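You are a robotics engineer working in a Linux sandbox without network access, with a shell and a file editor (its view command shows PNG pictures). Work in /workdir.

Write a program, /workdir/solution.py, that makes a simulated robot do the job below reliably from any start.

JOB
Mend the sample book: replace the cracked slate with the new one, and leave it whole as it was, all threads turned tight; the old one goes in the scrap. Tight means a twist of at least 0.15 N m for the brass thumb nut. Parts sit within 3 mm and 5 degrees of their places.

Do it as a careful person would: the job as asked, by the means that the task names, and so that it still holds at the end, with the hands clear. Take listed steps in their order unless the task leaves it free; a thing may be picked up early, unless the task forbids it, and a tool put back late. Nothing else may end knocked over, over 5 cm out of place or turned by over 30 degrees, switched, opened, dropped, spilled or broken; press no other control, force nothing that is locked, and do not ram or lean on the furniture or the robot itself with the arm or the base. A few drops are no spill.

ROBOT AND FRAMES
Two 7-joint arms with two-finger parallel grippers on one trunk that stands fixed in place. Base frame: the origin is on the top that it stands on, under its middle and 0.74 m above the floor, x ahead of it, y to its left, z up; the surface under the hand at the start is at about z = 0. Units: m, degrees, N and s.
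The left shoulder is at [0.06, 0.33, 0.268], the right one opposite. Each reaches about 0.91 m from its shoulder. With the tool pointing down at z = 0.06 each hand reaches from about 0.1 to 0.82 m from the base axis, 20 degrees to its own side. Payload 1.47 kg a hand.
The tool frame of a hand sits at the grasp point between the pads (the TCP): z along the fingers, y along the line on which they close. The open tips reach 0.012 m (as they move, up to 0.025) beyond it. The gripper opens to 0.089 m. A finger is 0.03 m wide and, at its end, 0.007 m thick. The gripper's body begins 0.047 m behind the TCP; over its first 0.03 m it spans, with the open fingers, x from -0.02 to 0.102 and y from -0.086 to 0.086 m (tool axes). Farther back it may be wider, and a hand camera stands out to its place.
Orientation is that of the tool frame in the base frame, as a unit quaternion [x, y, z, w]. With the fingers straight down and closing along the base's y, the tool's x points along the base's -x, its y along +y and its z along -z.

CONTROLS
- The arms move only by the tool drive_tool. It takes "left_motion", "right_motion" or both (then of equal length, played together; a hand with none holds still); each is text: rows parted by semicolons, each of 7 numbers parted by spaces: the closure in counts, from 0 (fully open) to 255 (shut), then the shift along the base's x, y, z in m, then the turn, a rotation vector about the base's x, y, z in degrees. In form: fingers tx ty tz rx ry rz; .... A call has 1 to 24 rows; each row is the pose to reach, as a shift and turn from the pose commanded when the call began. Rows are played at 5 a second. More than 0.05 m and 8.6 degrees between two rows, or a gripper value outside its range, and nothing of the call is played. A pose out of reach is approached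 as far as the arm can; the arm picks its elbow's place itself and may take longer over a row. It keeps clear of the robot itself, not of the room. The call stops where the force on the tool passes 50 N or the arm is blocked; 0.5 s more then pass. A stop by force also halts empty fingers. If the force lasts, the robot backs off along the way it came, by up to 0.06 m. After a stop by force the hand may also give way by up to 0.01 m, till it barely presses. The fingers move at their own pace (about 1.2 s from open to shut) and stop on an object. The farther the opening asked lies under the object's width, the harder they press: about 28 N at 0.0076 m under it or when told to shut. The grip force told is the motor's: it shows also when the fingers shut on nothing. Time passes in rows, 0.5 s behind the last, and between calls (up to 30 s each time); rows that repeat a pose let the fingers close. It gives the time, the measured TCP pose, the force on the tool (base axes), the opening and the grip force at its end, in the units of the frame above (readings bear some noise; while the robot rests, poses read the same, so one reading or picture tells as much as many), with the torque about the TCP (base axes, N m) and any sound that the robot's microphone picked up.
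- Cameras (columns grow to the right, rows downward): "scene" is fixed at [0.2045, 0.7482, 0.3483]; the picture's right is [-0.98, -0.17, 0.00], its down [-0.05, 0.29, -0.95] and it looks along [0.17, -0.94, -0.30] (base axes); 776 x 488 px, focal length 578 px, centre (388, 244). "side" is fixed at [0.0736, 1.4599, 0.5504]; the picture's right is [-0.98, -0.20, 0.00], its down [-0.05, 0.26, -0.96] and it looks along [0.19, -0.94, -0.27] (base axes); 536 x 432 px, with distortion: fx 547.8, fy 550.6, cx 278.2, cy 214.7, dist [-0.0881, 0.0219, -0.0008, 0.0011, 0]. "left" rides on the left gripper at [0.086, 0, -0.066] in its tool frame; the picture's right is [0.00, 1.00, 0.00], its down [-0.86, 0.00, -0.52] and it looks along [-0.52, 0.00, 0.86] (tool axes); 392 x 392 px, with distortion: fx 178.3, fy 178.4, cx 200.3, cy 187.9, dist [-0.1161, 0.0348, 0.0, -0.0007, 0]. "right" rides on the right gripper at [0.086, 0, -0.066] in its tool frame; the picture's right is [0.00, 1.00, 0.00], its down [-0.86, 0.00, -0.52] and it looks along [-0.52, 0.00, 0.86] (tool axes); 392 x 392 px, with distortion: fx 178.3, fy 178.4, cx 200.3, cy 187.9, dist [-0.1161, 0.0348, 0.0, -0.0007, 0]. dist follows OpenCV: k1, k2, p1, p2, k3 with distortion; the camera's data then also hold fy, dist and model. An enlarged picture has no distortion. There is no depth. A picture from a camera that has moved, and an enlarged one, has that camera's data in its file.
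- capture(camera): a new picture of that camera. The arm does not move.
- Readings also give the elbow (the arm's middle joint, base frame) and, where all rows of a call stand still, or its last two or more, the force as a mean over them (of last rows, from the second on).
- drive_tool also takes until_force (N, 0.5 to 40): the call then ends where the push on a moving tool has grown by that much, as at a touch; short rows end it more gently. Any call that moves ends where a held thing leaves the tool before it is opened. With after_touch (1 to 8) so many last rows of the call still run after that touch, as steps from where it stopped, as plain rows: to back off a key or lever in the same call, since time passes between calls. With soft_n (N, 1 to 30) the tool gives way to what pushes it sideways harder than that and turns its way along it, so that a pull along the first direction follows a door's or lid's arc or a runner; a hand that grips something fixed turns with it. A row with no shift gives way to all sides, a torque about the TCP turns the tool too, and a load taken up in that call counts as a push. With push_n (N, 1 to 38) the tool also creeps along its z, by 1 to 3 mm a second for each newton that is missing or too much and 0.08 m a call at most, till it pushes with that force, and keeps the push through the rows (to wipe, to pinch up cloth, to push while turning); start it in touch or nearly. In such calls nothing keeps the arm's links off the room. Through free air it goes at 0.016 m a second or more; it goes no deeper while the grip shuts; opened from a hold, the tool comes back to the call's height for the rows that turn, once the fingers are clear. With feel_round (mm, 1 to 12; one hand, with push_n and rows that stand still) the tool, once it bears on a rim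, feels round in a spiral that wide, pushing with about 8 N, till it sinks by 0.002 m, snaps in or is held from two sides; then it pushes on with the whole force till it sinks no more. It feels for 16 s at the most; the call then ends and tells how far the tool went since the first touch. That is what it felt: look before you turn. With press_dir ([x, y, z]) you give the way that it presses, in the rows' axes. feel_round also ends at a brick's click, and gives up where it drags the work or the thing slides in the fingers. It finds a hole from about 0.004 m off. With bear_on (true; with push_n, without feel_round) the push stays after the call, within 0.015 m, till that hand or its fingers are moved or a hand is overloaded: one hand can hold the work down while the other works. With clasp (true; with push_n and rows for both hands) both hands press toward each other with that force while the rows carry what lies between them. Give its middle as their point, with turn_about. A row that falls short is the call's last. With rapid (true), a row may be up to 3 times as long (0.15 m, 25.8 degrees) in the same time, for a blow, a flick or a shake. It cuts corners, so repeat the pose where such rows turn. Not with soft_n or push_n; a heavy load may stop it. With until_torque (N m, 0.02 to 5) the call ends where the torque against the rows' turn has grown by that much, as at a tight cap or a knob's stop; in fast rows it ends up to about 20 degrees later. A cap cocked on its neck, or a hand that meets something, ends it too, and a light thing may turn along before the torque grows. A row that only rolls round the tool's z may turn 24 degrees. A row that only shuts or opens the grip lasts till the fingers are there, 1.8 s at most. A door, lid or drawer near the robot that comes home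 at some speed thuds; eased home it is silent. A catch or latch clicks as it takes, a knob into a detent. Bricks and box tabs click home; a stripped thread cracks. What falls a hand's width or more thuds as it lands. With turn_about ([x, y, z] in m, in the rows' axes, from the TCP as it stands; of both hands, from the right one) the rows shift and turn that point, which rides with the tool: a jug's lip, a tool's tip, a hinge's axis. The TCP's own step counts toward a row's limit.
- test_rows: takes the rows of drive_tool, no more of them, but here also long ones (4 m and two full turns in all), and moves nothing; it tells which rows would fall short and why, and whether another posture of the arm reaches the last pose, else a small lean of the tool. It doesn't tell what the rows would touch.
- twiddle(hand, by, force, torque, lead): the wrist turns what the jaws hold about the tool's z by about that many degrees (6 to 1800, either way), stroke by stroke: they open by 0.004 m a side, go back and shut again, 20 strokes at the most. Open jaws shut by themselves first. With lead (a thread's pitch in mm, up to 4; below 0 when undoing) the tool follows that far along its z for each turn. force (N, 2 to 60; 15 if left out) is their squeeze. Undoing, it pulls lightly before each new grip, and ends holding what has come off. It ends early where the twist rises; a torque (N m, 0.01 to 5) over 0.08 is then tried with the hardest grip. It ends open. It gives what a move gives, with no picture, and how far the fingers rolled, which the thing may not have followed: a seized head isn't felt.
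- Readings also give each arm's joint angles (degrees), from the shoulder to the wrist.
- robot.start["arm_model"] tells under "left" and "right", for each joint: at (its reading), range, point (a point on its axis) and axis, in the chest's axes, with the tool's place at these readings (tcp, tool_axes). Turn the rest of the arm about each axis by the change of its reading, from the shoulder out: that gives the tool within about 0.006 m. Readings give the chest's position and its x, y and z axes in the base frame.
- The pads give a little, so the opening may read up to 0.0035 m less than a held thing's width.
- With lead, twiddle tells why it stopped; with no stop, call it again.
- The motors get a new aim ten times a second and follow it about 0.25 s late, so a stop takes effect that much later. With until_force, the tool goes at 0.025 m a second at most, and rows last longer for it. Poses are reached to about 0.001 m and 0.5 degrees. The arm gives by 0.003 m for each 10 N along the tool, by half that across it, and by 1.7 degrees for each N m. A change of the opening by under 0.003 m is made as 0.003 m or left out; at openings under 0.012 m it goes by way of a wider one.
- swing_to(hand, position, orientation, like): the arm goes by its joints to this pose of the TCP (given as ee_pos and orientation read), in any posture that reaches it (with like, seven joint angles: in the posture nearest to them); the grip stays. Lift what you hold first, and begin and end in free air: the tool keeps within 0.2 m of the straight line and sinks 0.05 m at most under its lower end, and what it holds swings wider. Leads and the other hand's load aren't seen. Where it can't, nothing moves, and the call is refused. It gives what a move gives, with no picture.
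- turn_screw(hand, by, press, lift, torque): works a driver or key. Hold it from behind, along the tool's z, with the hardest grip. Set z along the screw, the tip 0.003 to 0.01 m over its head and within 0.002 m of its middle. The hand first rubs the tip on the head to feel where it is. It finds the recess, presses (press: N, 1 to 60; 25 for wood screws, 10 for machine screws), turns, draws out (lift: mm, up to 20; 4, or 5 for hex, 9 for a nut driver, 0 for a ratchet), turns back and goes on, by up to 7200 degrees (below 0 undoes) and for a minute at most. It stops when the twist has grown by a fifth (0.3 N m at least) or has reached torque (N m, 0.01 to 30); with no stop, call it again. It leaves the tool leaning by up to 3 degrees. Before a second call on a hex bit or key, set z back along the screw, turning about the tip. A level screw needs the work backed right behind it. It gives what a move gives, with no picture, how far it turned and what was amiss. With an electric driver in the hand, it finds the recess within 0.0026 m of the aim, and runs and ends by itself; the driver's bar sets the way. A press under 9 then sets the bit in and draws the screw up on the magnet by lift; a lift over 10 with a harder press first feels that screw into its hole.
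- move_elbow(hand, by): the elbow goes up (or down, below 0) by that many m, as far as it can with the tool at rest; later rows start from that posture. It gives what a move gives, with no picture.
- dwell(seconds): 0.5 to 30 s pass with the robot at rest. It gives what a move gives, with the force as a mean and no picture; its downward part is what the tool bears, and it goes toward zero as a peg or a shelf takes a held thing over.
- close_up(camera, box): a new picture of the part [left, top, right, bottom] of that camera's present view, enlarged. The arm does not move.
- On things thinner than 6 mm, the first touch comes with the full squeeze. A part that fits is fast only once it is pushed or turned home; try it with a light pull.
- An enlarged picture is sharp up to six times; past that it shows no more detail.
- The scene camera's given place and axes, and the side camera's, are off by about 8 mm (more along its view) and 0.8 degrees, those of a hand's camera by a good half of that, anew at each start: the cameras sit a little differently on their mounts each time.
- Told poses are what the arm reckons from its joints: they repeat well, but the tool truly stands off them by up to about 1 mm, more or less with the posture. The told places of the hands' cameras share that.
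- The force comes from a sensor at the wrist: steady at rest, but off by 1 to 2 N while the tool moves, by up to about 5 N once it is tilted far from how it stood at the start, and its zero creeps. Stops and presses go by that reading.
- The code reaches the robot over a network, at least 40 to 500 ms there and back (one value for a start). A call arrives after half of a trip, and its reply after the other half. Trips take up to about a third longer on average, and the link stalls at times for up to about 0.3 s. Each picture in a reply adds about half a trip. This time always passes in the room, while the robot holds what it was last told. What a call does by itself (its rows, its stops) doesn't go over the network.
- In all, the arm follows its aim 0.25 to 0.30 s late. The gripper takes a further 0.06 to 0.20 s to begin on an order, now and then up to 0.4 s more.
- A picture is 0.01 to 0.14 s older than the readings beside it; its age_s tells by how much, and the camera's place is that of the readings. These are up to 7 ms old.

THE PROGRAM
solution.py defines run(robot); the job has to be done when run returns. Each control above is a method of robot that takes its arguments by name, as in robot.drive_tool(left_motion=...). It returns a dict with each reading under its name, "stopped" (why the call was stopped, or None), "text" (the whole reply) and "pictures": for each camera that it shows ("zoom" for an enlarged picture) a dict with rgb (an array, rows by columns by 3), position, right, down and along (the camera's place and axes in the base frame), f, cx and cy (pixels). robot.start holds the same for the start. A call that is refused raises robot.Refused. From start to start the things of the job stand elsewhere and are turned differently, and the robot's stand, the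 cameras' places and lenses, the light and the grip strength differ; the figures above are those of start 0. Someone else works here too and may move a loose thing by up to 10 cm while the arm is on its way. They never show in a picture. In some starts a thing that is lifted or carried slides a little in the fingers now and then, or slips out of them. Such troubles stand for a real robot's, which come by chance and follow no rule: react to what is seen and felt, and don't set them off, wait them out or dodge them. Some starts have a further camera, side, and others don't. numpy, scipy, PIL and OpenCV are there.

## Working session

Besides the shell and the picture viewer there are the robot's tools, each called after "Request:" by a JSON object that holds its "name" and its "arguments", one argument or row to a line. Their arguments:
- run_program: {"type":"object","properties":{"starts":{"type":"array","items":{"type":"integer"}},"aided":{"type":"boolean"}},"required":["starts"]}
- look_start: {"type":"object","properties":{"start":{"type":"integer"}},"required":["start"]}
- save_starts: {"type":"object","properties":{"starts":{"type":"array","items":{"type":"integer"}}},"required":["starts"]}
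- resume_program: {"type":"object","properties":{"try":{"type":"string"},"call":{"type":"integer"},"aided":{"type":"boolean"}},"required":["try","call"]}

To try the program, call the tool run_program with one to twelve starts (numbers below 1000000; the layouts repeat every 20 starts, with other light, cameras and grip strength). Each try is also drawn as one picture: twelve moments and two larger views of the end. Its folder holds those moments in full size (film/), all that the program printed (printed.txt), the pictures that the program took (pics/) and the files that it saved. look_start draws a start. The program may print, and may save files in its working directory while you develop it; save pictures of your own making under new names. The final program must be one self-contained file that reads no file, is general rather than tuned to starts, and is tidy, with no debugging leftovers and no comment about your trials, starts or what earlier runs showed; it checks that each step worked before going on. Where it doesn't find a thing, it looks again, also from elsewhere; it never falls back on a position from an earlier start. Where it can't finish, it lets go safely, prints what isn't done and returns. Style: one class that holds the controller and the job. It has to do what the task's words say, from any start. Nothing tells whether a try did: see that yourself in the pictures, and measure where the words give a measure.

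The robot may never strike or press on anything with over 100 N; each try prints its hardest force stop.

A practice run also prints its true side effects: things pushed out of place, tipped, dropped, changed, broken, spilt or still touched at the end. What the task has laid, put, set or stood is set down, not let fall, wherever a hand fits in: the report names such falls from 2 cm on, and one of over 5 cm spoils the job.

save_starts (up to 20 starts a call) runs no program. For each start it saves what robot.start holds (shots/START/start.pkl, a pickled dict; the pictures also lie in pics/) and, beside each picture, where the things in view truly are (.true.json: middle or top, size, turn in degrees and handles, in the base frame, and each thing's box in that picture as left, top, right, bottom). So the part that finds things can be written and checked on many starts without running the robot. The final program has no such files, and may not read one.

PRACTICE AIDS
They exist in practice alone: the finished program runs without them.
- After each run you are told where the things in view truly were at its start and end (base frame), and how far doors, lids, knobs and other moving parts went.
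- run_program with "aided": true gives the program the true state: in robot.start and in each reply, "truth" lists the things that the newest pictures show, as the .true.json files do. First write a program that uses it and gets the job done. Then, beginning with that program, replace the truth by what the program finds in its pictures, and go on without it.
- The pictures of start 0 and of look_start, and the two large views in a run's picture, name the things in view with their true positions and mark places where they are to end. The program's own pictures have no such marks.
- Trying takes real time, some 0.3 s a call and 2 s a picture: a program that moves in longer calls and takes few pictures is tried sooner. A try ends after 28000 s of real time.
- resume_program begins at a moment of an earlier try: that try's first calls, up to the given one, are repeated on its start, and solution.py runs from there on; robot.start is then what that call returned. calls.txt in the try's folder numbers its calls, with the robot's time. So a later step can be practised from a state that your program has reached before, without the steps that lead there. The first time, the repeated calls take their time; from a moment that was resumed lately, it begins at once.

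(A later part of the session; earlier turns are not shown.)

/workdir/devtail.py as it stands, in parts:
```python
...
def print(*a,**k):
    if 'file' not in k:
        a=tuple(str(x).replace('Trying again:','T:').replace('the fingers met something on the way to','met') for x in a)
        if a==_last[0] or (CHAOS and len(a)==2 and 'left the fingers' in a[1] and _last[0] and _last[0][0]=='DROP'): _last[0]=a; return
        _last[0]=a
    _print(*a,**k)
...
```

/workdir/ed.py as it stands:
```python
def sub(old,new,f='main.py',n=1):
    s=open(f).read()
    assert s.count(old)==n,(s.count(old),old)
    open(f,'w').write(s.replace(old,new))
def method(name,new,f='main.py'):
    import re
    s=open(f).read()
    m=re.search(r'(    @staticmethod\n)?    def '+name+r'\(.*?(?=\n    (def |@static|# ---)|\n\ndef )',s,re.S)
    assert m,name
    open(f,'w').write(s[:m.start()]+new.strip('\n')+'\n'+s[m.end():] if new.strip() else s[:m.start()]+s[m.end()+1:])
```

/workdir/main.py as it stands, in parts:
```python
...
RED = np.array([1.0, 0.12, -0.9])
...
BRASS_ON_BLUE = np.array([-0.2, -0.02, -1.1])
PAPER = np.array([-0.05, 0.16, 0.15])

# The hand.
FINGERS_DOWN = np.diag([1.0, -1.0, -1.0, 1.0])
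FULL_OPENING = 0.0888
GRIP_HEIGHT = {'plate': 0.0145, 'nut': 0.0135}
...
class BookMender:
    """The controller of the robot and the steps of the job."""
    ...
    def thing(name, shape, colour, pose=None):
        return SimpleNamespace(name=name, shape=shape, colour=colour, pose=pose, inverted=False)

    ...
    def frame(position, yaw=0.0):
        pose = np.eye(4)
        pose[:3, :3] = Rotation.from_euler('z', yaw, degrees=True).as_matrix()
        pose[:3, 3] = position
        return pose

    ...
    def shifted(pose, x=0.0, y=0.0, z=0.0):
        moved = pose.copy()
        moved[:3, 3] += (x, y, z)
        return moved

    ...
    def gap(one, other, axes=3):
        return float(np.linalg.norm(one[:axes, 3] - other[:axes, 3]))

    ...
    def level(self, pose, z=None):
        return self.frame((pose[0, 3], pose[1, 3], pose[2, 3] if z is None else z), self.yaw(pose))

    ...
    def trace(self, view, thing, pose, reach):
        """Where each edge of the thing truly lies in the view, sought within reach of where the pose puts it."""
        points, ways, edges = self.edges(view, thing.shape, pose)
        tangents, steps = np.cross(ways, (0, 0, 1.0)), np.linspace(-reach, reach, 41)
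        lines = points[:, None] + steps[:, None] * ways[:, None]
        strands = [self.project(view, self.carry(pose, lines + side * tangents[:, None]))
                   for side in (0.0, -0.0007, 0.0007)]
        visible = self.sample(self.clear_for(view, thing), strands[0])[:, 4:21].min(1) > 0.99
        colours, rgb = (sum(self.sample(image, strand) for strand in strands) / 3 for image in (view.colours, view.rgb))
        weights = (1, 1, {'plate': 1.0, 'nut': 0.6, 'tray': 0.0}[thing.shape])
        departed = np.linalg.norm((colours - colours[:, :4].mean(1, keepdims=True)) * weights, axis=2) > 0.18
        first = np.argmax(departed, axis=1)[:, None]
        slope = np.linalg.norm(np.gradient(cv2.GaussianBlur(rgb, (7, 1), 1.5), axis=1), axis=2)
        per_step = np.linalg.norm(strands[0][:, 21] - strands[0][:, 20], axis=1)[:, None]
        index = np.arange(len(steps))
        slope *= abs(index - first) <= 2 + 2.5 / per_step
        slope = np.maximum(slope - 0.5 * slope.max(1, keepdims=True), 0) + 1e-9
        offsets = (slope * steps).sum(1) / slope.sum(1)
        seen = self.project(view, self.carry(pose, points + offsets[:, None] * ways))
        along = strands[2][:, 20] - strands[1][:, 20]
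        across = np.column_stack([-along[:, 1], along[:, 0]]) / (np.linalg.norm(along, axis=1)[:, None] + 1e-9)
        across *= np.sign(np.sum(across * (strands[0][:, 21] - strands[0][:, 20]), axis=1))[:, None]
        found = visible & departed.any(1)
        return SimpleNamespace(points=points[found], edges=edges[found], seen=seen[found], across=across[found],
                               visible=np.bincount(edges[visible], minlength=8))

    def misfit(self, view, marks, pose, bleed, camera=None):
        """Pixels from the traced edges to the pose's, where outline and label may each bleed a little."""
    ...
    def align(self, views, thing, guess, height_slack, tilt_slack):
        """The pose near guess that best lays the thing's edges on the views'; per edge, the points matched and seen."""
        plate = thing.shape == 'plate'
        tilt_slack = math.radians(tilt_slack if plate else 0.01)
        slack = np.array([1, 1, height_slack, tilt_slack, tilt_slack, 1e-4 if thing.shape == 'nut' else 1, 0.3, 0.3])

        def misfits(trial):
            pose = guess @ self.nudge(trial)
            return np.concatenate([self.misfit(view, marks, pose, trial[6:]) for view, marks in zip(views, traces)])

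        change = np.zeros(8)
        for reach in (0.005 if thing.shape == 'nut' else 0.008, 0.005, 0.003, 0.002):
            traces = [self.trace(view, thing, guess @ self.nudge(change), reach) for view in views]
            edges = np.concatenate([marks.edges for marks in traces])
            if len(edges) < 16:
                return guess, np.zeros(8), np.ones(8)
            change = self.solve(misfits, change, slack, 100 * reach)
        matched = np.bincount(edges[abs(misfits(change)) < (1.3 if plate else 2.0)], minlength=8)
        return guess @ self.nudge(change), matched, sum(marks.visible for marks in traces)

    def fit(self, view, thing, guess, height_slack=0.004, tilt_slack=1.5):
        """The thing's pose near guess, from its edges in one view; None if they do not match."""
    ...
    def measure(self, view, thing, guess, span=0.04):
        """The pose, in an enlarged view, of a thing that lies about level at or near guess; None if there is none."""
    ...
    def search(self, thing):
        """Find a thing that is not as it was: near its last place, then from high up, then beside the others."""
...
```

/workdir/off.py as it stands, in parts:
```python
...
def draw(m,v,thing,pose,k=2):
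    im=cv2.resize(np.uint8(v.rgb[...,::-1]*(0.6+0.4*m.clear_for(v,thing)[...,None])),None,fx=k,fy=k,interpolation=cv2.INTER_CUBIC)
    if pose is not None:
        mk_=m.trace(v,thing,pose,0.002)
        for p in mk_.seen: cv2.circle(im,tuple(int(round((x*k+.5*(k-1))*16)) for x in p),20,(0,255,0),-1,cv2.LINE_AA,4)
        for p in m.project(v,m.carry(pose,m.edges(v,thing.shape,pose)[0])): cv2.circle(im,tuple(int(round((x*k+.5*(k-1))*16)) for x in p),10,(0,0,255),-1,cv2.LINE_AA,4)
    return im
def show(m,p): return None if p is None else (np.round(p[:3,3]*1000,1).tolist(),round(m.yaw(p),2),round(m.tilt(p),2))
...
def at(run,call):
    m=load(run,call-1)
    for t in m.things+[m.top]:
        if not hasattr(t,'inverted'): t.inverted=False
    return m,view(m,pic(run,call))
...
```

```bash
cd /workdir; cp main.py main_a.py; cat > e.py <<'EOF'
from ed import *
sub('''        found = visible & departed.any(1)
''','''        found = visible & departed.any(1)
        if thing.shape == 'tray':
            red = colours[..., 0] > RED[0] / 2
            found &= ~red[:, 0] & red[:, -1]
''')
EOF
python3 e.py; cat > t3.py <<'EOF'
from off import *
import main_v11, importlib
rng=np.random.default_rng(0)
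def both(m):
    o=main_v11.BookMender.__new__(main_v11.BookMender); o.__dict__.update(m.__dict__); return o,m
def meas(m,v,g,two):
    q=m.measure(v,m.tray,g)
    if q is not None and two: q=m.fit(v,m.tray,m.level(q,0.026),height_slack=0.0005,tilt_slack=0.2)
    return q
import re
stat={}
for f in sorted(glob.glob('runs/06[02]*/log.txt')+glob.glob('runs/059*/log.txt')):
    run=f.split('/')[1]; L=open(f).read().split('\n')
    for i,l in enumerate(L):
        if ' PIC ' in l and ' scrap tray ' in L[i+1] and L[i+1].startswith('   fit'):
            n=int(l.split()[0]); kind=l.split()[2].split('<')[0]
            g=re.search(r'guess \(([-\d.]+) ([-\d.]+) ([-\d.]+) y([-\d.]+)',L[i+1]); g=[float(x) for x in g.groups()]
            try: m,v=at(run,n)
            except Exception as e: print(run,n,'ERR',e); continue
            guess=m.frame(np.array(g[:3])/1000,g[3]); two=kind=='locate_past_load'
            a,b=(meas(x,v,guess,two) for x in both(m))
            s=stat.setdefault(kind,[0]*6); s[0]+=1; s[1]+=a is None; s[2]+=b is None
            if (a is None)!=(b is None) or (a is not None and m.gap(a,b,2)>0.003): print(run[4:],n,kind,show(m,a),show(m,b))
            if two and b is not None:
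                for k in range(4):
                    w=m.shifted(guess,*rng.uniform(-.06,.06,2))@m.frame((0,0,0),rng.uniform(-10,10))
                    s[3]+=1
                    for j,x in enumerate(both(m)):
                        q=meas(x,v,w,two); s[4+j]+=q is not None and m.gap(q,b,2)>0.008
print('kind: views, old none, new none, wrong guesses, old bad, new bad'); print(stat)
EOF
time python3 t3.py
```

```text
start3029 176 locate_past_load ([245.6, 208.3, 25.6], 105.5, 0.0) None
start3029 178 locate_past_load ([248.7, 209.4, 25.3], 105.36, 0.0) None
start3029 186 locate_past_load ([249.7, 210.1, 25.4], 105.52, 0.0) ([221.7, 202.3, 25.4], 105.71, 0.0)
start3029 194 locate_past_load ([250.1, 210.9, 25.4], 105.42, 0.0) ([222.1, 203.1, 25.3], 105.8, 0.0)
start3049 7 survey ([221.9, 193.6, 19.2], 105.41, 0.0) None
start3049 176 locate_past_load None ([222.4, 203.0, 26.0], 105.93, 0.0)
kind: views, old none, new none, wrong guesses, old bad, new bad
{'survey': [36, 0, 1, 0, 0, 0], 'locate_past_load': [41, 2, 3, 152, 16, 0], 'examine': [36, 0, 0, 0, 0, 0], 'confirm': [37, 0, 0, 0, 0, 0]}
real	1m32.763s
user	1m31.852s
sys	0m0.201s
```

```bash
cd /workdir; sed -n 1,22p runs/060_start3049/log.txt | cut -c1-130; cat > t4.py <<'EOF'
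from off import *
ims=[]
for run,n,g in (('060_start3049',7,None),('059_start3029',176,None)):
    m,v=at(run,n)
    true=m.frame((0.222,0.202,0.026),105.4)
    import re
    L=open(f'runs/{run}/log.txt').read().split('\n'); i=[k for k,l in enumerate(L) if l.startswith('%d PIC'%n)][0]
    g=[float(x) for x in re.search(r'guess \(([-\d.]+) ([-\d.]+) ([-\d.]+) y([-\d.]+)',L[i+1]).groups()]; guess=m.frame(np.array(g[:3])/1000,g[3])
    for q in (guess,true):
        p,ma,vi=m.align([v],m.tray,q,0.004,1.5); print(run,show(m,q),show(m,p),ma[:4],vi[:4])
    ims.append(cv2.resize(draw(m,v,m.tray,m.align([v],m.tray,guess,0.004,1.5)[0]),(600,600)))
cv2.imwrite('v/a.jpg',np.hstack(ims))
EOF
python3 t4.py
```

```text
1 3s make_ready<attempt (404.6 -223.0 380.3 y-179.89 t-0.11,-0.00) F [0.1, 0.0, 0.1] M [-0.01, 0.02, -0.01] w88.8 q [78, -34, -42,
2 6s swing<make_ready (404.7 -223.3 380.0 y180.00 t0.00,0.00) F [0.0, -0.1, 0.0] M [0.01, -0.01, -0.01] w88.8 q [78, -34, -42, 112
3 10s swing<make_ready (360.0 -169.8 439.7 y0.12 t10.05,0.01) F [0.2, 0.3, -0.3] M [-0.05, 0.02, -0.01] w88.8 q [35, -30, -2, 112,
4 PIC survey<attempt res [0.0, 0.0, 0.0]
5 PIC survey<attempt res [0.0, 0.0, 0.0]
   fit 1 cover (169.5 -79.9 70.5 y-103.51 t-0.08,-0.24) guess (168.0 -80.0 66.0 y-104.00 t0.00,0.00) 
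6 PIC survey<attempt res [0.0, 0.0, 0.0]
   fit 2 new slate (359.5 -31.9 13.5 y178.94 t0.17,-0.38) guess (360.0 -32.0 10.0 y180.00 t0.00,0.00) 
7 PIC survey<attempt res [0.0, 0.0, 0.0]
   fit 3 scrap tray (221.9 193.6 19.2 y105.41 t-0.00,0.00) guess (225.0 190.0 26.0 y104.00 t0.00,0.00) 
8 17s travel<survey (360.1 100.4 440.2 y0.13 t9.71,0.12) F [0.1, 0.0, 0.0] M [0.0, 0.01, 0.0] w88.8 q [44, 10, 18, 72, -12, 94, 60
9 PIC survey<attempt res [0.1, 0.4, 0.2]
10 21s travel<survey (360.3 -450.1 440.7 y-0.34 t9.71,0.08) F [0.2, 0.0, -0.2] M [-0.01, 0.01, 0.0] w88.8 q [26, -41, -28, 113, -1
11 PIC survey<attempt res [0.3, -0.1, 0.7]
12 26s travel<calibrate (131.3 -66.8 180.3 y-0.34 t-0.11,0.11) F [0.3, -0.1, -0.2] M [0.01, 0.04, -0.01] w88.8 q [43, -43, 30, 157
13 PIC calibrate<calibrate res [-0.5, -0.2, 0.3]
   fit 4 cover (170.7 -80.6 69.8 y-103.48 t0.01,-0.06) guess (169.5 -79.9 66.0 y-103.51 t-0.00,0.00) 
14 28s travel<calibrate (213.0 -104.4 180.0 y30.85 t0.00,0.00) F [0.1, 0.2, -0.2] M [-0.03, 0.0, -0.01] w88.8 q [42, -39, 14, 158,
15 PIC calibrate<calibrate res [-0.2, -0.3, 0.0]
   fit 5 cover (169.5 -80.8 70.1 y-103.42 t0.12,-0.36) guess (169.5 -79.9 66.0 y-103.51 t-0.00,0.00) 
16 31s travel<calibrate (121.6 -64.1 180.2 y101.61 t-0.11,0.23) F [0.0, 0.0, -0.1] M [0.0, 0.0, 0.0] w88.8 q [66, -38, 10, 158, 7,
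17 PIC calibrate<calibrate res [-0.5, 0.1, 0.2]
060_start3049 ([225.0, 190.0, 26.0], 104.0, 0.0) ([225.0, 190.0, 26.0], 104.0, 0.0) [0. 0. 0. 0.] [1. 1. 1. 1.]
060_start3049 ([222.0, 202.0, 26.0], 105.4, 0.0) ([219.1, 208.4, 27.3], 105.36, 0.0) [38 38 77 77] [38 38 77 77]
059_start3029 ([210.2, 208.2, 26.0], 105.25, 0.0) ([211.7, 199.1, 24.6], 105.24, 0.0) [28 28  0  0] [28 28 61  0]
059_start3029 ([222.0, 202.0, 26.0], 105.4, 0.0) ([221.1, 201.6, 24.6], 105.7, 0.0) [31 25 65  0] [31 25 65  0]
```

View /workdir/v/a.jpg

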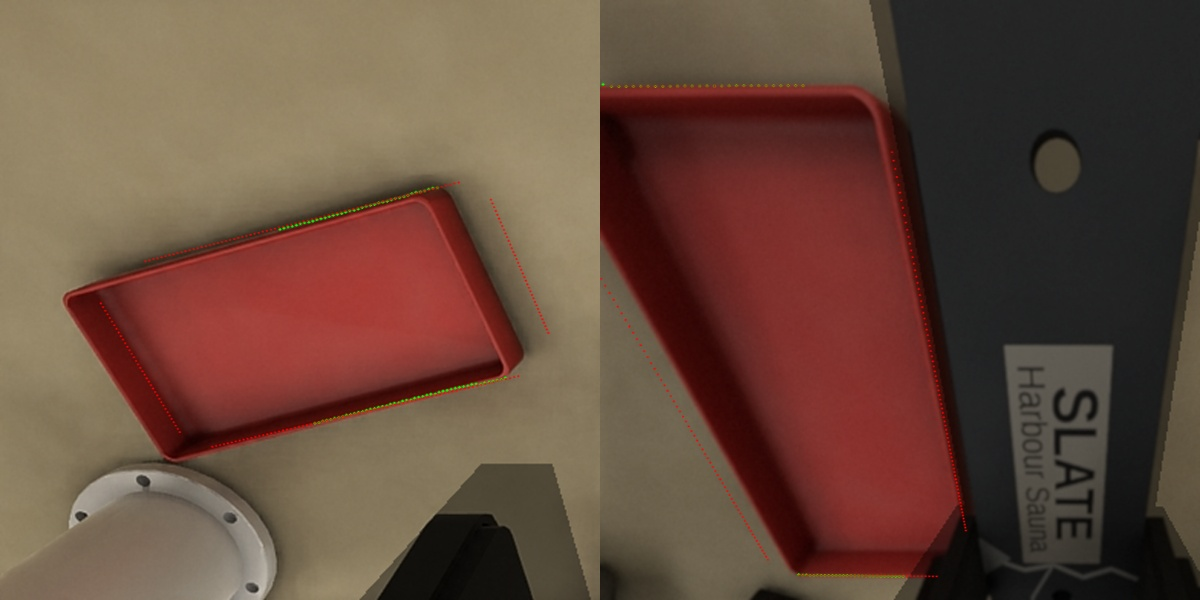

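```bash
cd /workdir; cat > e.py <<'EOF'
from ed import *
sub('''        found = visible & departed.any(1)
        if thing.shape == 'tray':
            red = colours[..., 0] > RED[0] / 2
            found &= ~red[:, 0] & red[:, -1]
''','''        found = visible & departed.any(1)
''')
sub('''        weights = (1, 1, {'plate': 1.0, 'nut': 0.6, 'tray': 0.0}[thing.shape])
        departed = np.linalg.norm((colours - colours[:, :4].mean(1, keepdims=True)) * weights, axis=2) > 0.18
''','''        if thing.shape == 'tray':
            departed = (colours[..., 0] > RED[0] / 2) & (colours[:, :1, 0] < RED[0] / 2)
        else:
            weights = (1, 1, 0.6 if thing.shape == 'nut' else 1.0)
            departed = np.linalg.norm((colours - colours[:, :4].mean(1, keepdims=True)) * weights, axis=2) > 0.18
''')
sub('''        for reach in (0.005 if thing.shape == 'nut' else 0.008, 0.005, 0.003, 0.002):
''','''        for reach in (*TRACE_REACH[thing.shape], 0.005, 0.003, 0.002):
''')
sub('''PAPER = np.array([-0.05, 0.16, 0.15])
''','''PAPER = np.array([-0.05, 0.16, 0.15])

# How far from a rough guess a shape's edges are sought at first.
TRACE_REACH = {'plate': (0.008,), 'nut': (0.005,), 'tray': (0.025, 0.01)}
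''')
EOF
python3 e.py; sed -i "s#glob.glob('runs/06\[02\]\*/log.txt')+glob.glob('runs/059\*/log.txt')#glob.glob('runs/06[02]*/log.txt')+glob.glob('runs/05[59]*/log.txt')+glob.glob('runs/048*/log.txt')#" t3.py; time python3 t3.py
```

```text
start3005 7 survey ([169.5, 64.6, 33.5], 81.12, 0.0) ([167.5, 67.9, 28.5], 81.09, 0.0)
start3006 163 locate_past_load ([328.0, 17.3, 25.6], 105.16, 0.0) None
start3009 7 survey ([221.3, 202.8, 22.6], 105.35, 0.0) ([215.9, 209.2, 9.0], 105.39, 0.0)
start3021 156 locate_past_load ([252.4, 90.7, 25.8], 77.98, 0.0) None
start3029 176 locate_past_load ([245.6, 208.3, 25.6], 105.5, 0.0) ([222.1, 201.8, 25.4], 105.5, 0.0)
start3029 178 locate_past_load ([248.7, 209.4, 25.3], 105.36, 0.0) ([220.3, 201.4, 25.5], 105.87, 0.0)
start3029 186 locate_past_load ([249.7, 210.1, 25.4], 105.52, 0.0) ([220.3, 201.9, 25.6], 105.57, 0.0)
start3029 194 locate_past_load ([250.1, 210.9, 25.4], 105.42, 0.0) ([220.8, 202.7, 25.5], 105.67, 0.0)
start3037 160 locate_past_load ([367.7, 180.9, 25.6], 95.2, 0.0) None
start3049 7 survey ([221.9, 193.6, 19.2], 105.41, 0.0) ([213.7, 215.2, 13.4], 105.33, 0.0)
start3049 176 locate_past_load None ([222.9, 203.5, 26.0], 105.8, 0.0)
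kind: views, old none, new none, wrong guesses, old bad, new bad
{'survey': [59, 0, 0, 0, 0, 0], 'locate_past_load': [64, 2, 4, 240, 36, 0], 'examine': [59, 0, 0, 0, 0, 0], 'confirm': [62, 0, 0, 0, 0, 0]}
real	2m21.279s
user	2m20.351s
sys	0m0.353s
```

```bash
cd /workdir; cat > e.py <<'EOF'
from ed import *
sub('''        if thing.shape == 'tray':
            departed = (colours[..., 0] > RED[0] / 2) & (colours[:, :1, 0] < RED[0] / 2)
        else:
            weights = (1, 1, 0.6 if thing.shape == 'nut' else 1.0)
            departed = np.linalg.norm((colours - colours[:, :4].mean(1, keepdims=True)) * weights, axis=2) > 0.18
''','''        weights = (1, 1, {'plate': 1.0, 'nut': 0.6, 'tray': 0.0}[thing.shape])
        departed = np.linalg.norm((colours - colours[:, :4].mean(1, keepdims=True)) * weights, axis=2) > 0.18
''')
sub('''        found = visible & departed.any(1)
''','''        found = visible & departed.any(1)
        if thing.shape == 'tray':
            red = colours[..., 0] > RED[0] / 2
            found &= ~red[:, 0] & red[:, -1]
''')
EOF
python3 e.py; time python3 t3.py
```

```text
start3015 191 locate_past_load ([421.0, 107.6, 25.4], 73.8, 0.0) None
start3021 156 locate_past_load ([252.4, 90.7, 25.8], 77.98, 0.0) None
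start3029 176 locate_past_load ([245.6, 208.3, 25.6], 105.5, 0.0) ([221.8, 201.8, 25.4], 105.62, 0.0)
start3029 178 locate_past_load ([248.7, 209.4, 25.3], 105.36, 0.0) ([221.2, 201.8, 25.3], 105.7, 0.0)
start3029 186 locate_past_load ([249.7, 210.1, 25.4], 105.52, 0.0) ([221.7, 202.3, 25.4], 105.73, 0.0)
start3029 194 locate_past_load ([250.1, 210.9, 25.4], 105.42, 0.0) ([222.2, 203.2, 25.3], 105.7, 0.0)
start3037 160 locate_past_load ([367.7, 180.9, 25.6], 95.2, 0.0) None
start3049 7 survey ([221.9, 193.6, 19.2], 105.41, 0.0) ([219.1, 208.4, 27.3], 105.35, 0.0)
start3049 176 locate_past_load None ([222.4, 202.9, 26.0], 105.96, 0.0)
start3055 178 locate_past_load ([420.6, 108.0, 25.7], 73.56, 0.0) None
kind: views, old none, new none, wrong guesses, old bad, new bad
{'survey': [59, 0, 0, 0, 0, 0], 'locate_past_load': [64, 2, 5, 236, 37, 0], 'examine': [59, 0, 0, 0, 0, 0], 'confirm': [62, 0, 0, 0, 0, 0]}
real	2m21.239s
user	2m20.638s
sys	0m0.203s
```

```bash
cd /workdir; md5sum solution.py main_v11.py main.py; diff main_v11.py main.py; cat t3.py
```

```text
a04773db6a029c8a01185ba67dae0b3e  solution.py
a04773db6a029c8a01185ba67dae0b3e  main_v11.py
cd501090ee63249e0c5f81dd0c169b3c  main.py
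39a40,42
> # How far from a rough guess a shape's edges are sought at first.
> TRACE_REACH = {'plate': (0.008,), 'nut': (0.005,), 'tray': (0.025, 0.01)}
> 
554a558,560
>         if thing.shape == 'tray':
>             red = colours[..., 0] > RED[0] / 2
>             found &= ~red[:, 0] & red[:, -1]
582c588
<         for reach in (0.005 if thing.shape == 'nut' else 0.008, 0.005, 0.003, 0.002):
---
>         for reach in (*TRACE_REACH[thing.shape], 0.005, 0.003, 0.002):
601c607,610
<         return pose if confirmed.sum() >= 3 or (thing is self.held and confirmed.sum() >= 2) else None
---
>         if thing is self.held:
>             return pose if confirmed.sum() >= 2 else None
>         corner_past_load = self.held is not None and confirmed[:2].any() and confirmed[2:4].any()
>         return pose if confirmed.sum() >= 3 or corner_past_load else None
from off import *
import main_v11, importlib
rng=np.random.default_rng(0)
def both(m):
    o=main_v11.BookMender.__new__(main_v11.BookMender); o.__dict__.update(m.__dict__); return o,m
def meas(m,v,g,two):
    q=m.measure(v,m.tray,g)
    if q is not None and two: q=m.fit(v,m.tray,m.level(q,0.026),height_slack=0.0005,tilt_slack=0.2)
    return q
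import re
stat={}
for f in sorted(glob.glob('runs/06[02]*/log.txt')+glob.glob('runs/05[59]*/log.txt')+glob.glob('runs/048*/log.txt')):
    run=f.split('/')[1]; L=open(f).read().split('\n')
    for i,l in enumerate(L):
        if ' PIC ' in l and ' scrap tray ' in L[i+1] and L[i+1].startswith('   fit'):
            n=int(l.split()[0]); kind=l.split()[2].split('<')[0]
            g=re.search(r'guess \(([-\d.]+) ([-\d.]+) ([-\d.]+) y([-\d.]+)',L[i+1]); g=[float(x) for x in g.groups()]
            try: m,v=at(run,n)
            except Exception as e: print(run,n,'ERR',e); continue
            guess=m.frame(np.array(g[:3])/1000,g[3]); two=kind=='locate_past_load'
            a,b=(meas(x,v,guess,two) for x in both(m))
            s=stat.setdefault(kind,[0]*6); s[0]+=1; s[1]+=a is None; s[2]+=b is None
            if (a is None)!=(b is None) or (a is not None and m.gap(a,b,2)>0.003): print(run[4:],n,kind,show(m,a),show(m,b))
            if two and b is not None:
                for k in range(4):
                    w=m.shifted(guess,*rng.uniform(-.06,.06,2))@m.frame((0,0,0),rng.uniform(-10,10))
                    s[3]+=1
                    for j,x in enumerate(both(m)):
                        q=meas(x,v,w,two); s[4+j]+=q is not None and m.gap(q,b,2)>0.008
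print('kind: views, old none, new none, wrong guesses, old bad, new bad'); print(stat)
```

```bash
cd /workdir; sed -n 1,75p main.py; grep -n "def " main.py | sed -n 1,200p | awk -F'def ' '{printf "%s%s | ", $1, $2}' | sed 's/(self[^|]*|/|/g' | tr -s ' '
```

```text
"""Mend the sample book: change its cracked slate for the new one.

The thumb nut is undone, the samples above the cracked slate are laid aside, the cracked slate
goes in the scrap tray, and the book is built up again round the new slate and screwed tight.
The right arm does the work. Things are found with its hand camera; the last millimetres are
felt with its wrist sensor. Lengths are in m, angles in degrees, poses are 4 x 4 matrices in
the base frame. The pose of a thing is that of the middle of its top face.
"""
import itertools
import math
from types import SimpleNamespace

import cv2
import numpy as np
from scipy import ndimage
from scipy.optimize import least_squares, minimize
from scipy.spatial.transform import Rotation

# The parts. A plate's x axis points from its hole for the post to its hole for the pin.
SIZE = {'plate': (0.17, 0.05, 0.01), 'nut': (0.0294, 0.0294, 0.014), 'tray': (0.23, 0.115, 0.026)}
BACK_SIZE = (0.2, 0.08, 0.016)
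NUT_RINGS = ((0.0147, 0.0), (0.0147, -0.01), (0.008, -0.014))
LABEL_SIZE, LABEL_CENTRE = (0.07, 0.024), (0.008, 0.0, 0.0007)
POST_X, POST_WIDTH, POST_TOP, POST_SHOULDER = -0.06, 0.008, 0.078, 0.063
PIN_X, PIN_WIDTH, PIN_TOP = 0.06, 0.004, 0.0648
COVER_TOP, NUT_TOP = 0.066, 0.08
TRAY_FLOOR, TRAY_WALL = 0.004, 0.005
THREAD_PITCH, THREAD_LENGTH = 0.00125, 0.008
SNUG_TORQUE, TIGHT_TORQUE = 0.15, 0.25
ASKEW, ON_RIM = 15.0, 45.0

# Colours as ln(red / green), ln(blue / green) and ln(green), less those of the table.
BLUE = np.array([-0.37, 0.63, -0.55])
SLATE = np.array([-0.105, 0.24, -0.55])
RED = np.array([1.0, 0.12, -0.9])
BRASS = np.array([0.16, -0.61, -0.1])
BRASS_ON_BLUE = np.array([-0.2, -0.02, -1.1])
PAPER = np.array([-0.05, 0.16, 0.15])

# How far from a rough guess a shape's edges are sought at first.
TRACE_REACH = {'plate': (0.008,), 'nut': (0.005,), 'tray': (0.025, 0.01)}

# The hand.
FINGERS_DOWN = np.diag([1.0, -1.0, -1.0, 1.0])
FULL_OPENING = 0.0888
GRIP_HEIGHT = {'plate': 0.0145, 'nut': 0.0135}
OPENING = {'plate': 0.066, 'nut': 0.044}
CARRY_HEIGHT, HOVER_HEIGHT, SWING_HEIGHT = 0.115, 0.14, 0.33
END_GRIP, RIM_GRIP, PAD_MIDDLE = 0.06, 0.011, 0.019
SIDE_STIFFNESS, TWIST_STIFFNESS = 6700.0, 0.6

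# The arm's stances: the wrist plain (0) or, for work near the shoulder, flipped to either side.
REACH = {0: (0.222, 0.68), 1: (0.14, 0.46), -1: (0.14, 0.46)}
WRIST_RANGE = {0: (-135.0, 135.0), 1: (0.0, 115.0), -1: (-115.0, 0.0)}
STROKE = {0: (-75.0, 75.0), 1: (5.0, 88.0), -1: (-88.0, -5.0)}
CAMERA_OFFSET, CAMERA_KEEP_OUT = 0.086, 0.165
TRUNK_RADIUS, TRUNK_KEEP_OUT, LEFT_ARM_KEEP_OUT = 0.1, 0.13, 0.188

# The map of the table: its cell, the x and y of its cells, and the room that is kept round the book.
CELL, BOOK_BERTH = 0.005, 0.04
MAP_X, MAP_Y = np.arange(0.0, 0.75, CELL), np.arange(-0.85, 0.5, CELL)


class BookMender:
    """The controller of the robot and the steps of the job."""

    def __init__(self, robot):
        self.robot = robot
        self.reading = robot.start
        self.shoulder = np.add(robot.start['chest position'], robot.start['arm_model']['right']['point'][0])[:2]
        self.aim, self.closure, self.stance = self.tool(), 0, 0
        self.awkward, self.strained, self.daring = [], False, 0.0
        self.lens = robot.start['pictures']['right']
        self.bracket = np.linalg.inv(self.tool()) @ self.told_pose(self.lens)
        self.mount_error, self.table_colour = np.eye(4), None
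67: __init__| 91: thing(name, shape, colour, pose=None): | 95: frame(position, yaw=0.0): | 102: nudge(change): | 110: shifted(pose, x=0.0, y=0.0, z=0.0): | 116: carry(pose, points): | 120: wrap(angle): | 124: yaw(pose): | 128: tilt(pose): | 132: turn(start, end): | 136: gap(one, other, axes=3): | 140: corners(length, width, z=0.0): | 143: vertices| 150: at_height| 153: level| 156: upright| 160: polar| 165: from_polar| 170: range_left| 179: leeway| 190: reaches| 195: call| 201: tool| 206: force| 209: moment| 212: width| 215: play| 239: holds| 242: check_hold| 248: line| 259: move| 263: set_opening| 269: rise| 273: route| 287: travel| 300: between(share): | 313: swing| 320: take_stance| 322: station(stance, z): | 340: make_ready| 351: told_pose(picture): | 357: camera| 360: project| 375: sample(image, pixels): | 380: look| 394: read_picture| 412: finger_reach(opening): | 416: finger_hulls| 426: uncovered| 433: clear_for| 442: likeness(colours, colour, spread): | 448: bare_table| 451: paper| 454: coloured_like| 464: stencils| 479: candidates| 502: rectangle(length, width, spacing, spare): | 513: edges| 535: trace| 564: misfit| 570: solve(misfits, start, slack, scale): | 572: residuals(values): | 577: align| 583: misfits(trial): | 597: fit| 612: colour_of| 619: claimed| 624: measure| 626: starts(): | 645: evidence| 654: silhouette_pose| 673: covered(change, row_sums): | 678: settle(change): | 696: refine| 704: enclosed(row_sums, pixels): | 719: map_points(): | 723: on_map(layer, xy): | 728: clearance(blocked): | 731: others| 734: outside| 739: footprint| 742: taken| 746: pegs| 752: room| 769: hand_room| 780: goals| 790: delivers| 794: free_spot| 828: lookouts| 834: sightings| 839: survey| 861: note| 873: confirm| 889: review_neighbours| 895: examine| 915: search| 930: calibrate|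 945: unpack(values): | 948: misfits(values): | 961: locate| 977: locate_past_load| 981: cost(tool): | 1004: inspect_load| 1020: grips| 1054: needs_turning| 1057: clear_grip| 1067: ways_out| 1075: freedom(shift): | 1088: drag_free| 1097: touch_at(turn): | 1121: lower_open_hand| 1132: close_on| 1139: take_up| 1146: lift| 1157: pick| 1180: let_go| 1187: carry_over| 1192: lay_down| 1207: tip_down| 1217: turning_place| 1222: space(place): | 1233: turn_over| 1239: held_at(lean, pitch, radius): | 1254: righting_pitch| 1263: right_nut| 1272: lay_aside| 1289: reachable_goal| 1295: scrap_plate| 1304: line_up| 1317: grope| 1328: give_way| 1334: feed| 1365: slide_home| 1377: thread_plate| 1394: rolled| 1398: grasp_nut| 1410: pulls_free| 1418: unscrew| 1436: start_nut| 1457: draw_up| 1465: tighten| 1483: on_post| 1487: within_tray| 1491: is_aside| 1498: is_scrapped| 1503: is_in_book| 1512: recover| 1523: attempt| 1538: bring| 1542: step(): | 1555: open_book| 1557: nut_is_off(nut): | 1576: fasten| 1586: mend| 1602: withdraw| 1609: run| 1618:run(robot): | 
```

```bash
cd /workdir; sed -n 515,700p main.py; cat off.py; cat t4.py
```

```text
        A plate and the nut are traced from the top face out to the outline (edges 0 to 3), a plate only where
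        no wall shows and also in to its label (4 to 7). The tray is traced from the table in to its silhouette.
        """
        length, width, depth = SIZE[shape]
        if shape == 'nut':
            angles = np.radians(np.arange(-45, 315, 5))
            outward = np.column_stack([np.cos(angles), np.sin(angles), np.zeros(len(angles))])
            return outward * length / 2, outward, np.arange(len(angles)) * 4 // len(angles)
        rim, outward, sides = self.rectangle(length, width, 0.003, 0.004 if shape == 'plate' else 0.014)
        sight = (np.linalg.inv(pose) @ self.camera(view))[:3, 3] - rim
        wall = np.sum(sight * outward, axis=1) / sight[:, 2]
        rim[wall > 0, 2] = -depth
        if shape == 'tray':
            return rim, -outward, sides
        sharp = wall < 0.06
        label, from_label, label_sides = self.rectangle(*LABEL_SIZE, 0.002, 0.003)
        return (np.vstack([rim[sharp], label + LABEL_CENTRE]), np.vstack([outward[sharp], -from_label]),
                np.r_[sides[sharp], label_sides + 4])

    def trace(self, view, thing, pose, reach):
        """Where each edge of the thing truly lies in the view, sought within reach of where the pose puts it."""
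        points, ways, edges = self.edges(view, thing.shape, pose)
        tangents, steps = np.cross(ways, (0, 0, 1.0)), np.linspace(-reach, reach, 41)
        lines = points[:, None] + steps[:, None] * ways[:, None]
        strands = [self.project(view, self.carry(pose, lines + side * tangents[:, None]))
                   for side in (0.0, -0.0007, 0.0007)]
        visible = self.sample(self.clear_for(view, thing), strands[0])[:, 4:21].min(1) > 0.99
        colours, rgb = (sum(self.sample(image, strand) for strand in strands) / 3 for image in (view.colours, view.rgb))
        weights = (1, 1, {'plate': 1.0, 'nut': 0.6, 'tray': 0.0}[thing.shape])
        departed = np.linalg.norm((colours - colours[:, :4].mean(1, keepdims=True)) * weights, axis=2) > 0.18
        first = np.argmax(departed, axis=1)[:, None]
        slope = np.linalg.norm(np.gradient(cv2.GaussianBlur(rgb, (7, 1), 1.5), axis=1), axis=2)
        per_step = np.linalg.norm(strands[0][:, 21] - strands[0][:, 20], axis=1)[:, None]
        index = np.arange(len(steps))
        slope *= abs(index - first) <= 2 + 2.5 / per_step
        slope = np.maximum(slope - 0.5 * slope.max(1, keepdims=True), 0) + 1e-9
        offsets = (slope * steps).sum(1) / slope.sum(1)
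        seen = self.project(view, self.carry(pose, points + offsets[:, None] * ways))
        along = strands[2][:, 20] - strands[1][:, 20]
        across = np.column_stack([-along[:, 1], along[:, 0]]) / (np.linalg.norm(along, axis=1)[:, None] + 1e-9)
        across *= np.sign(np.sum(across * (strands[0][:, 21] - strands[0][:, 20]), axis=1))[:, None]
        found = visible & departed.any(1)
        if thing.shape == 'tray':
            red = colours[..., 0] > RED[0] / 2
            found &= ~red[:, 0] & red[:, -1]
        return SimpleNamespace(points=points[found], edges=edges[found], seen=seen[found], across=across[found],
                               visible=np.bincount(edges[visible], minlength=8))

    def misfit(self, view, marks, pose, bleed, camera=None):
        """Pixels from the traced edges to the pose's, where outline and label may each bleed a little."""
        pixels = self.project(view, self.carry(pose, marks.points), camera)
        return np.sum((pixels - marks.seen) * marks.across, axis=1) + bleed[marks.edges // 4]

    @staticmethod
    def solve(misfits, start, slack, scale):
        """The values, each within about its slack of zero, that make most misfits small against scale."""
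        def residuals(values):
            return np.r_[scale * np.arcsinh(misfits(values) / scale), values / slack]

        return least_squares(residuals, start, x_scale='jac', max_nfev=30).x

    def align(self, views, thing, guess, height_slack, tilt_slack):
        """The pose near guess that best lays the thing's edges on the views'; per edge, the points matched and seen."""
        plate = thing.shape == 'plate'
        tilt_slack = math.radians(tilt_slack if plate else 0.01)
        slack = np.array([1, 1, height_slack, tilt_slack, tilt_slack, 1e-4 if thing.shape == 'nut' else 1, 0.3, 0.3])

        def misfits(trial):
            pose = guess @ self.nudge(trial)
            return np.concatenate([self.misfit(view, marks, pose, trial[6:]) for view, marks in zip(views, traces)])

        change = np.zeros(8)
        for reach in (*TRACE_REACH[thing.shape], 0.005, 0.003, 0.002):
            traces = [self.trace(view, thing, guess @ self.nudge(change), reach) for view in views]
            edges = np.concatenate([marks.edges for marks in traces])
            if len(edges) < 16:
                return guess, np.zeros(8), np.ones(8)
            change = self.solve(misfits, change, slack, 100 * reach)
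        matched = np.bincount(edges[abs(misfits(change)) < (1.3 if plate else 2.0)], minlength=8)
        return guess @ self.nudge(change), matched, sum(marks.visible for marks in traces)

    def fit(self, view, thing, guess, height_slack=0.004, tilt_slack=1.5):
        """The thing's pose near guess, from its edges in one view; None if they do not match."""
        pose, matched, visible = self.align([view], thing, guess, height_slack, tilt_slack)
        confirmed, share = (matched >= 4) & (matched >= 0.4 * visible), matched.sum() / visible.sum()
        if share < 0.6 or np.sum(~confirmed & (visible >= 8)) > 1:
            return None
        if thing.shape == 'plate':
            end_known = confirmed[:2].any() or (thing is self.held and (confirmed[2:6].all() or share > 0.8))
            placed = end_known and confirmed[4:6].any() and confirmed[[2, 3, 6, 7]].sum() >= 2
            return pose if placed and confirmed.sum() >= 5 else None
        if thing is self.held:
            return pose if confirmed.sum() >= 2 else None
        corner_past_load = self.held is not None and confirmed[:2].any() and confirmed[2:4].any()
        return pose if confirmed.sum() >= 3 or corner_past_load else None

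    def colour_of(self, view, thing, pose):
        """A plate's colour, taken beside its label."""
        points = [[(x, y, 0) for x in np.linspace(-0.075, 0.045, 25)] for y in (-0.018, 0.018)]
        pixels = self.project(view, self.carry(pose, points))
        clear = self.sample(self.clear_for(view, thing), pixels) > 0.99
        return np.median(self.sample(view.colours, pixels)[clear], axis=0) if clear.any() else np.zeros(3)

    def claimed(self, pose, thing):
        """Whether another thing that could be mistaken for this one is known to lie there."""
        return any(other is not self.held and (thing.colour is None or other.colour is thing.colour)
                   and self.gap(pose, other.pose, axes=2) < 0.04 for other in self.others(thing))

    def measure(self, view, thing, guess, span=0.04):
        """The pose, in an enlarged view, of a thing that lies about level at or near guess; None if there is none."""
        def starts():
            yield guess
            for height in (guess[2, 3], *((0.03, 0.055, NUT_TOP) if thing is self.nut else ())):
                for pose in self.candidates(view, thing, guess[:2, 3], span, height):
                    yield from (pose, pose @ self.frame((0, 0, 0), 180))

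        for start in starts():
            pose = self.fit(view, thing, start)
            if pose is None or self.claimed(pose, thing):
                continue
            if thing.shape != 'plate':
                return pose
            colour = self.colour_of(view, thing, pose)
            if thing.colour is None and abs(pose[2, 3] - guess[2, 3]) < 0.007:
                thing.colour = colour
            if thing.colour is not None and np.linalg.norm((colour - thing.colour)[:2]) < 0.16:
                return pose
        return None

    def evidence(self, view, thing):
        """For each pixel 1 if it shows the thing's colour, 0 if that cannot be told, and else -1."""
        alike = [self.carry(other.pose, self.vertices(other.shape))
                 for other in self.others(thing) if other.colour is thing.colour]
        own, label = self.coloured_like(view, thing), self.paper(view) * (thing.shape == 'plate')
        if thing is self.nut:
            own = np.maximum(own, self.likeness(view.colours, BRASS_ON_BLUE, 0.15))
        return (own - (1 - own) * (1 - label)) * view.clear * self.uncovered(view, alike)

    def silhouette_pose(self, views, thing, place):
        """The pose, however tilted, in which a thing near place best covers its colour in several views; or None.

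        Which face is up shows only on a nut that stands about on its rim, by its collar.
        """
        depth = SIZE[thing.shape][2]
        body = self.vertices(thing.shape) + (0, 0, depth / 2)
        layers = [self.evidence(view, thing) for view in views]
        grid = np.moveaxis(np.mgrid[-0.2:0.2:0.003, -0.2:0.2:0.003, 0.002:0.11:0.003], 0, -1) + (*place[:2, 3], 0)
        votes = sum(self.sample(layer, self.project(view, grid.reshape(len(grid), -1, 3)))
                    for view, layer in zip(views, layers))
        before_trunk = (grid[..., 0] > 0) & (np.linalg.norm(grid[..., :2], axis=-1) > TRUNK_RADIUS)
        blobs, count = ndimage.label((votes.reshape(grid.shape[:3]) > 1.5) & before_trunk)
        if not count:
            return None
        blob = grid[blobs == np.argmax(np.bincount(blobs[blobs > 0]))]
        along = np.linalg.svd(blob - blob.mean(0), full_matrices=False)[2][0]
        start = self.frame(blob.mean(0), math.degrees(math.atan2(along[1], along[0])))

        def covered(change, row_sums):
            points = self.carry(start @ self.nudge(change), body)
            buried = 1e6 * max(0.0, -0.001 - points[:, 2].min())
            return buried + sum(self.enclosed(sums, self.project(view, points)) for view, sums in zip(views, row_sums))

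        def settle(change):
            simplex = change + np.vstack([np.zeros(6), np.diag([0.005] * 3 + [0.2] * 3)])
            return minimize(covered, change, (against,), method='Nelder-Mead',
                            options={'initial_simplex': simplex, 'maxfev': 300})

        against = [-np.cumsum(layer, axis=1) for layer in layers]
        leans = [(0, 0)] + [(lean * math.cos(way), lean * math.sin(way)) for way in np.radians(range(0, 360, 60))
                            for lean in (0.6, 1.3, *[2.3] * (thing is self.nut))]
        rough = sorted((settle(np.r_[0, 0, 0, lean, 0]) for lean in leans), key=lambda result: result.fun)
        best = min((settle(result.x) for result in rough[:5]), key=lambda result: result.fun)
        area = covered(best.x, [np.cumsum(view.clear, axis=1) for view in views])
        if -best.fun <= (0.2 if thing is self.nut else 0.4) * area:
            return None
        pose = start @ self.nudge(best.x)
        if pose[2, 2] < 0 and (thing is not self.nut or self.tilt(pose) < ON_RIM):
            pose = pose @ FINGERS_DOWN
        return pose @ self.frame((0, 0, depth / 2))

    def refine(self, views, plate, rough):
        """A plate's pose, made closer by its edges in several views, and whether it shows no label."""
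        pose, matched, visible = max((self.align(views, plate, rough @ self.frame((0, 0, 0), way), 0.005, 15.0)
                                      for way in (0, 180)), key=lambda result: result[1].sum())
        trusted = matched[:4].sum() > 0.5 * visible[:4].sum() and self.gap(pose, rough) < 0.01
import sys,pickle,json,glob,time,zlib,base64,numpy as np,cv2,types
import main,cam
from main import *
np.set_printoptions(precision=4,suppress=True,linewidth=200)
def raw(run,n):
    line=[l for l in open(f'runs/{run}/states.txt') if int(l.split()[0])<=n][-1]
    return pickle.loads(zlib.decompress(base64.b64decode(line.split()[1])))[1]
def load(run,n):
    d=raw(run,n)
    m=BookMender.__new__(BookMender); m.awkward=[]; m.daring=0.0; m.__dict__.update(d); m.reading=dict(d['last']); return m
def old(run,n):
    d=raw(run,n); S=int(run.split('start')[1])%20
    m=BookMender(types.SimpleNamespace(start=pickle.load(open(f'shots/{S}/start.pkl','rb'))))
    m.reading=dict(d['last']); m.stance=0
    for k in('mount_error','bracket','table_colour'):
        v=d[k]; setattr(m,k,v['right'] if isinstance(v,dict) else v)
    m.free,m.tall=d['free'],d['tall']
    m.top.pose=d['cover'].pose; m.tray.pose=d['tray'].pose; m.new_slate.pose=d['new_slate'].pose; m.nut.pose=d['nut'].pose
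    m.d=d
    return m
def view(m,base,width=None):
    p=cam.load(base); b=m.bracket
    T=m.told_pose(p)@np.linalg.inv(b)
    m.reading['right_ee_pos']=T[:3,3]; m.reading['right_orientation']=Rotation.from_matrix(T[:3,:3]).as_quat()
    if width: m.reading['right_grip_width']=width
    return m.read_picture(p)
def draw(m,v,thing,pose,k=2):
    im=cv2.resize(np.uint8(v.rgb[...,::-1]*(0.6+0.4*m.clear_for(v,thing)[...,None])),None,fx=k,fy=k,interpolation=cv2.INTER_CUBIC)
    if pose is not None:
        mk_=m.trace(v,thing,pose,0.002)
        for p in mk_.seen: cv2.circle(im,tuple(int(round((x*k+.5*(k-1))*16)) for x in p),20,(0,255,0),-1,cv2.LINE_AA,4)
        for p in m.project(v,m.carry(pose,m.edges(v,thing.shape,pose)[0])): cv2.circle(im,tuple(int(round((x*k+.5*(k-1))*16)) for x in p),10,(0,0,255),-1,cv2.LINE_AA,4)
    return im
def show(m,p): return None if p is None else (np.round(p[:3,3]*1000,1).tolist(),round(m.yaw(p),2),round(m.tilt(p),2))
def pic(run,call):
    mine=[int(l.split()[0]) for l in open(f'runs/{run}/log.txt') if l[0].isdigit() and l.split()[1]=='PIC']
    kinds=[l.split()[-1] for l in open(f'runs/{run}/calls.txt') if l.split()[-1] in('close_up','capture')]
    k=len(kinds)-len(mine)+mine.index(call); assert kinds[k]=='close_up'
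    zs=sorted(glob.glob(f'runs/{run}/pics/*_zoom.png'),key=lambda p:int(p.split('/')[-1].split('_')[0]))
    return zs[len(zs)-kinds[k:].count('close_up')][:-4]
def at(run,call):
    m=load(run,call-1)
    for t in m.things+[m.top]:
        if not hasattr(t,'inverted'): t.inverted=False
    return m,view(m,pic(run,call))
def wire(m,v,shape,pose,k=1,col=(0,255,0)):
    im=np.uint8(v.rgb[...,::-1]).copy()
    if pose is not None:
        p=m.project(v,m.carry(pose,m.vertices(shape))); n=len(p)//2
        for a in range(n):
            for i,j,c in((a,(a+1)%n,col),(a,a+n,(0,0,255))): cv2.line(im,tuple(np.int32(p[i]*16)),tuple(np.int32(p[j]*16)),c,1,cv2.LINE_AA,4)
    return im
from off import *
ims=[]
for run,n,g in (('060_start3049',7,None),('059_start3029',176,None)):
    m,v=at(run,n)
    true=m.frame((0.222,0.202,0.026),105.4)
    import re
    L=open(f'runs/{run}/log.txt').read().split('\n'); i=[k for k,l in enumerate(L) if l.startswith('%d PIC'%n)][0]
    g=[float(x) for x in re.search(r'guess \(([-\d.]+) ([-\d.]+) ([-\d.]+) y([-\d.]+)',L[i+1]).groups()]; guess=m.frame(np.array(g[:3])/1000,g[3])
    for q in (guess,true):
        p,ma,vi=m.align([v],m.tray,q,0.004,1.5); print(run,show(m,q),show(m,p),ma[:4],vi[:4])
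    ims.append(cv2.resize(draw(m,v,m.tray,m.align([v],m.tray,guess,0.004,1.5)[0]),(600,600)))
cv2.imwrite('v/a.jpg',np.hstack(ims))
```

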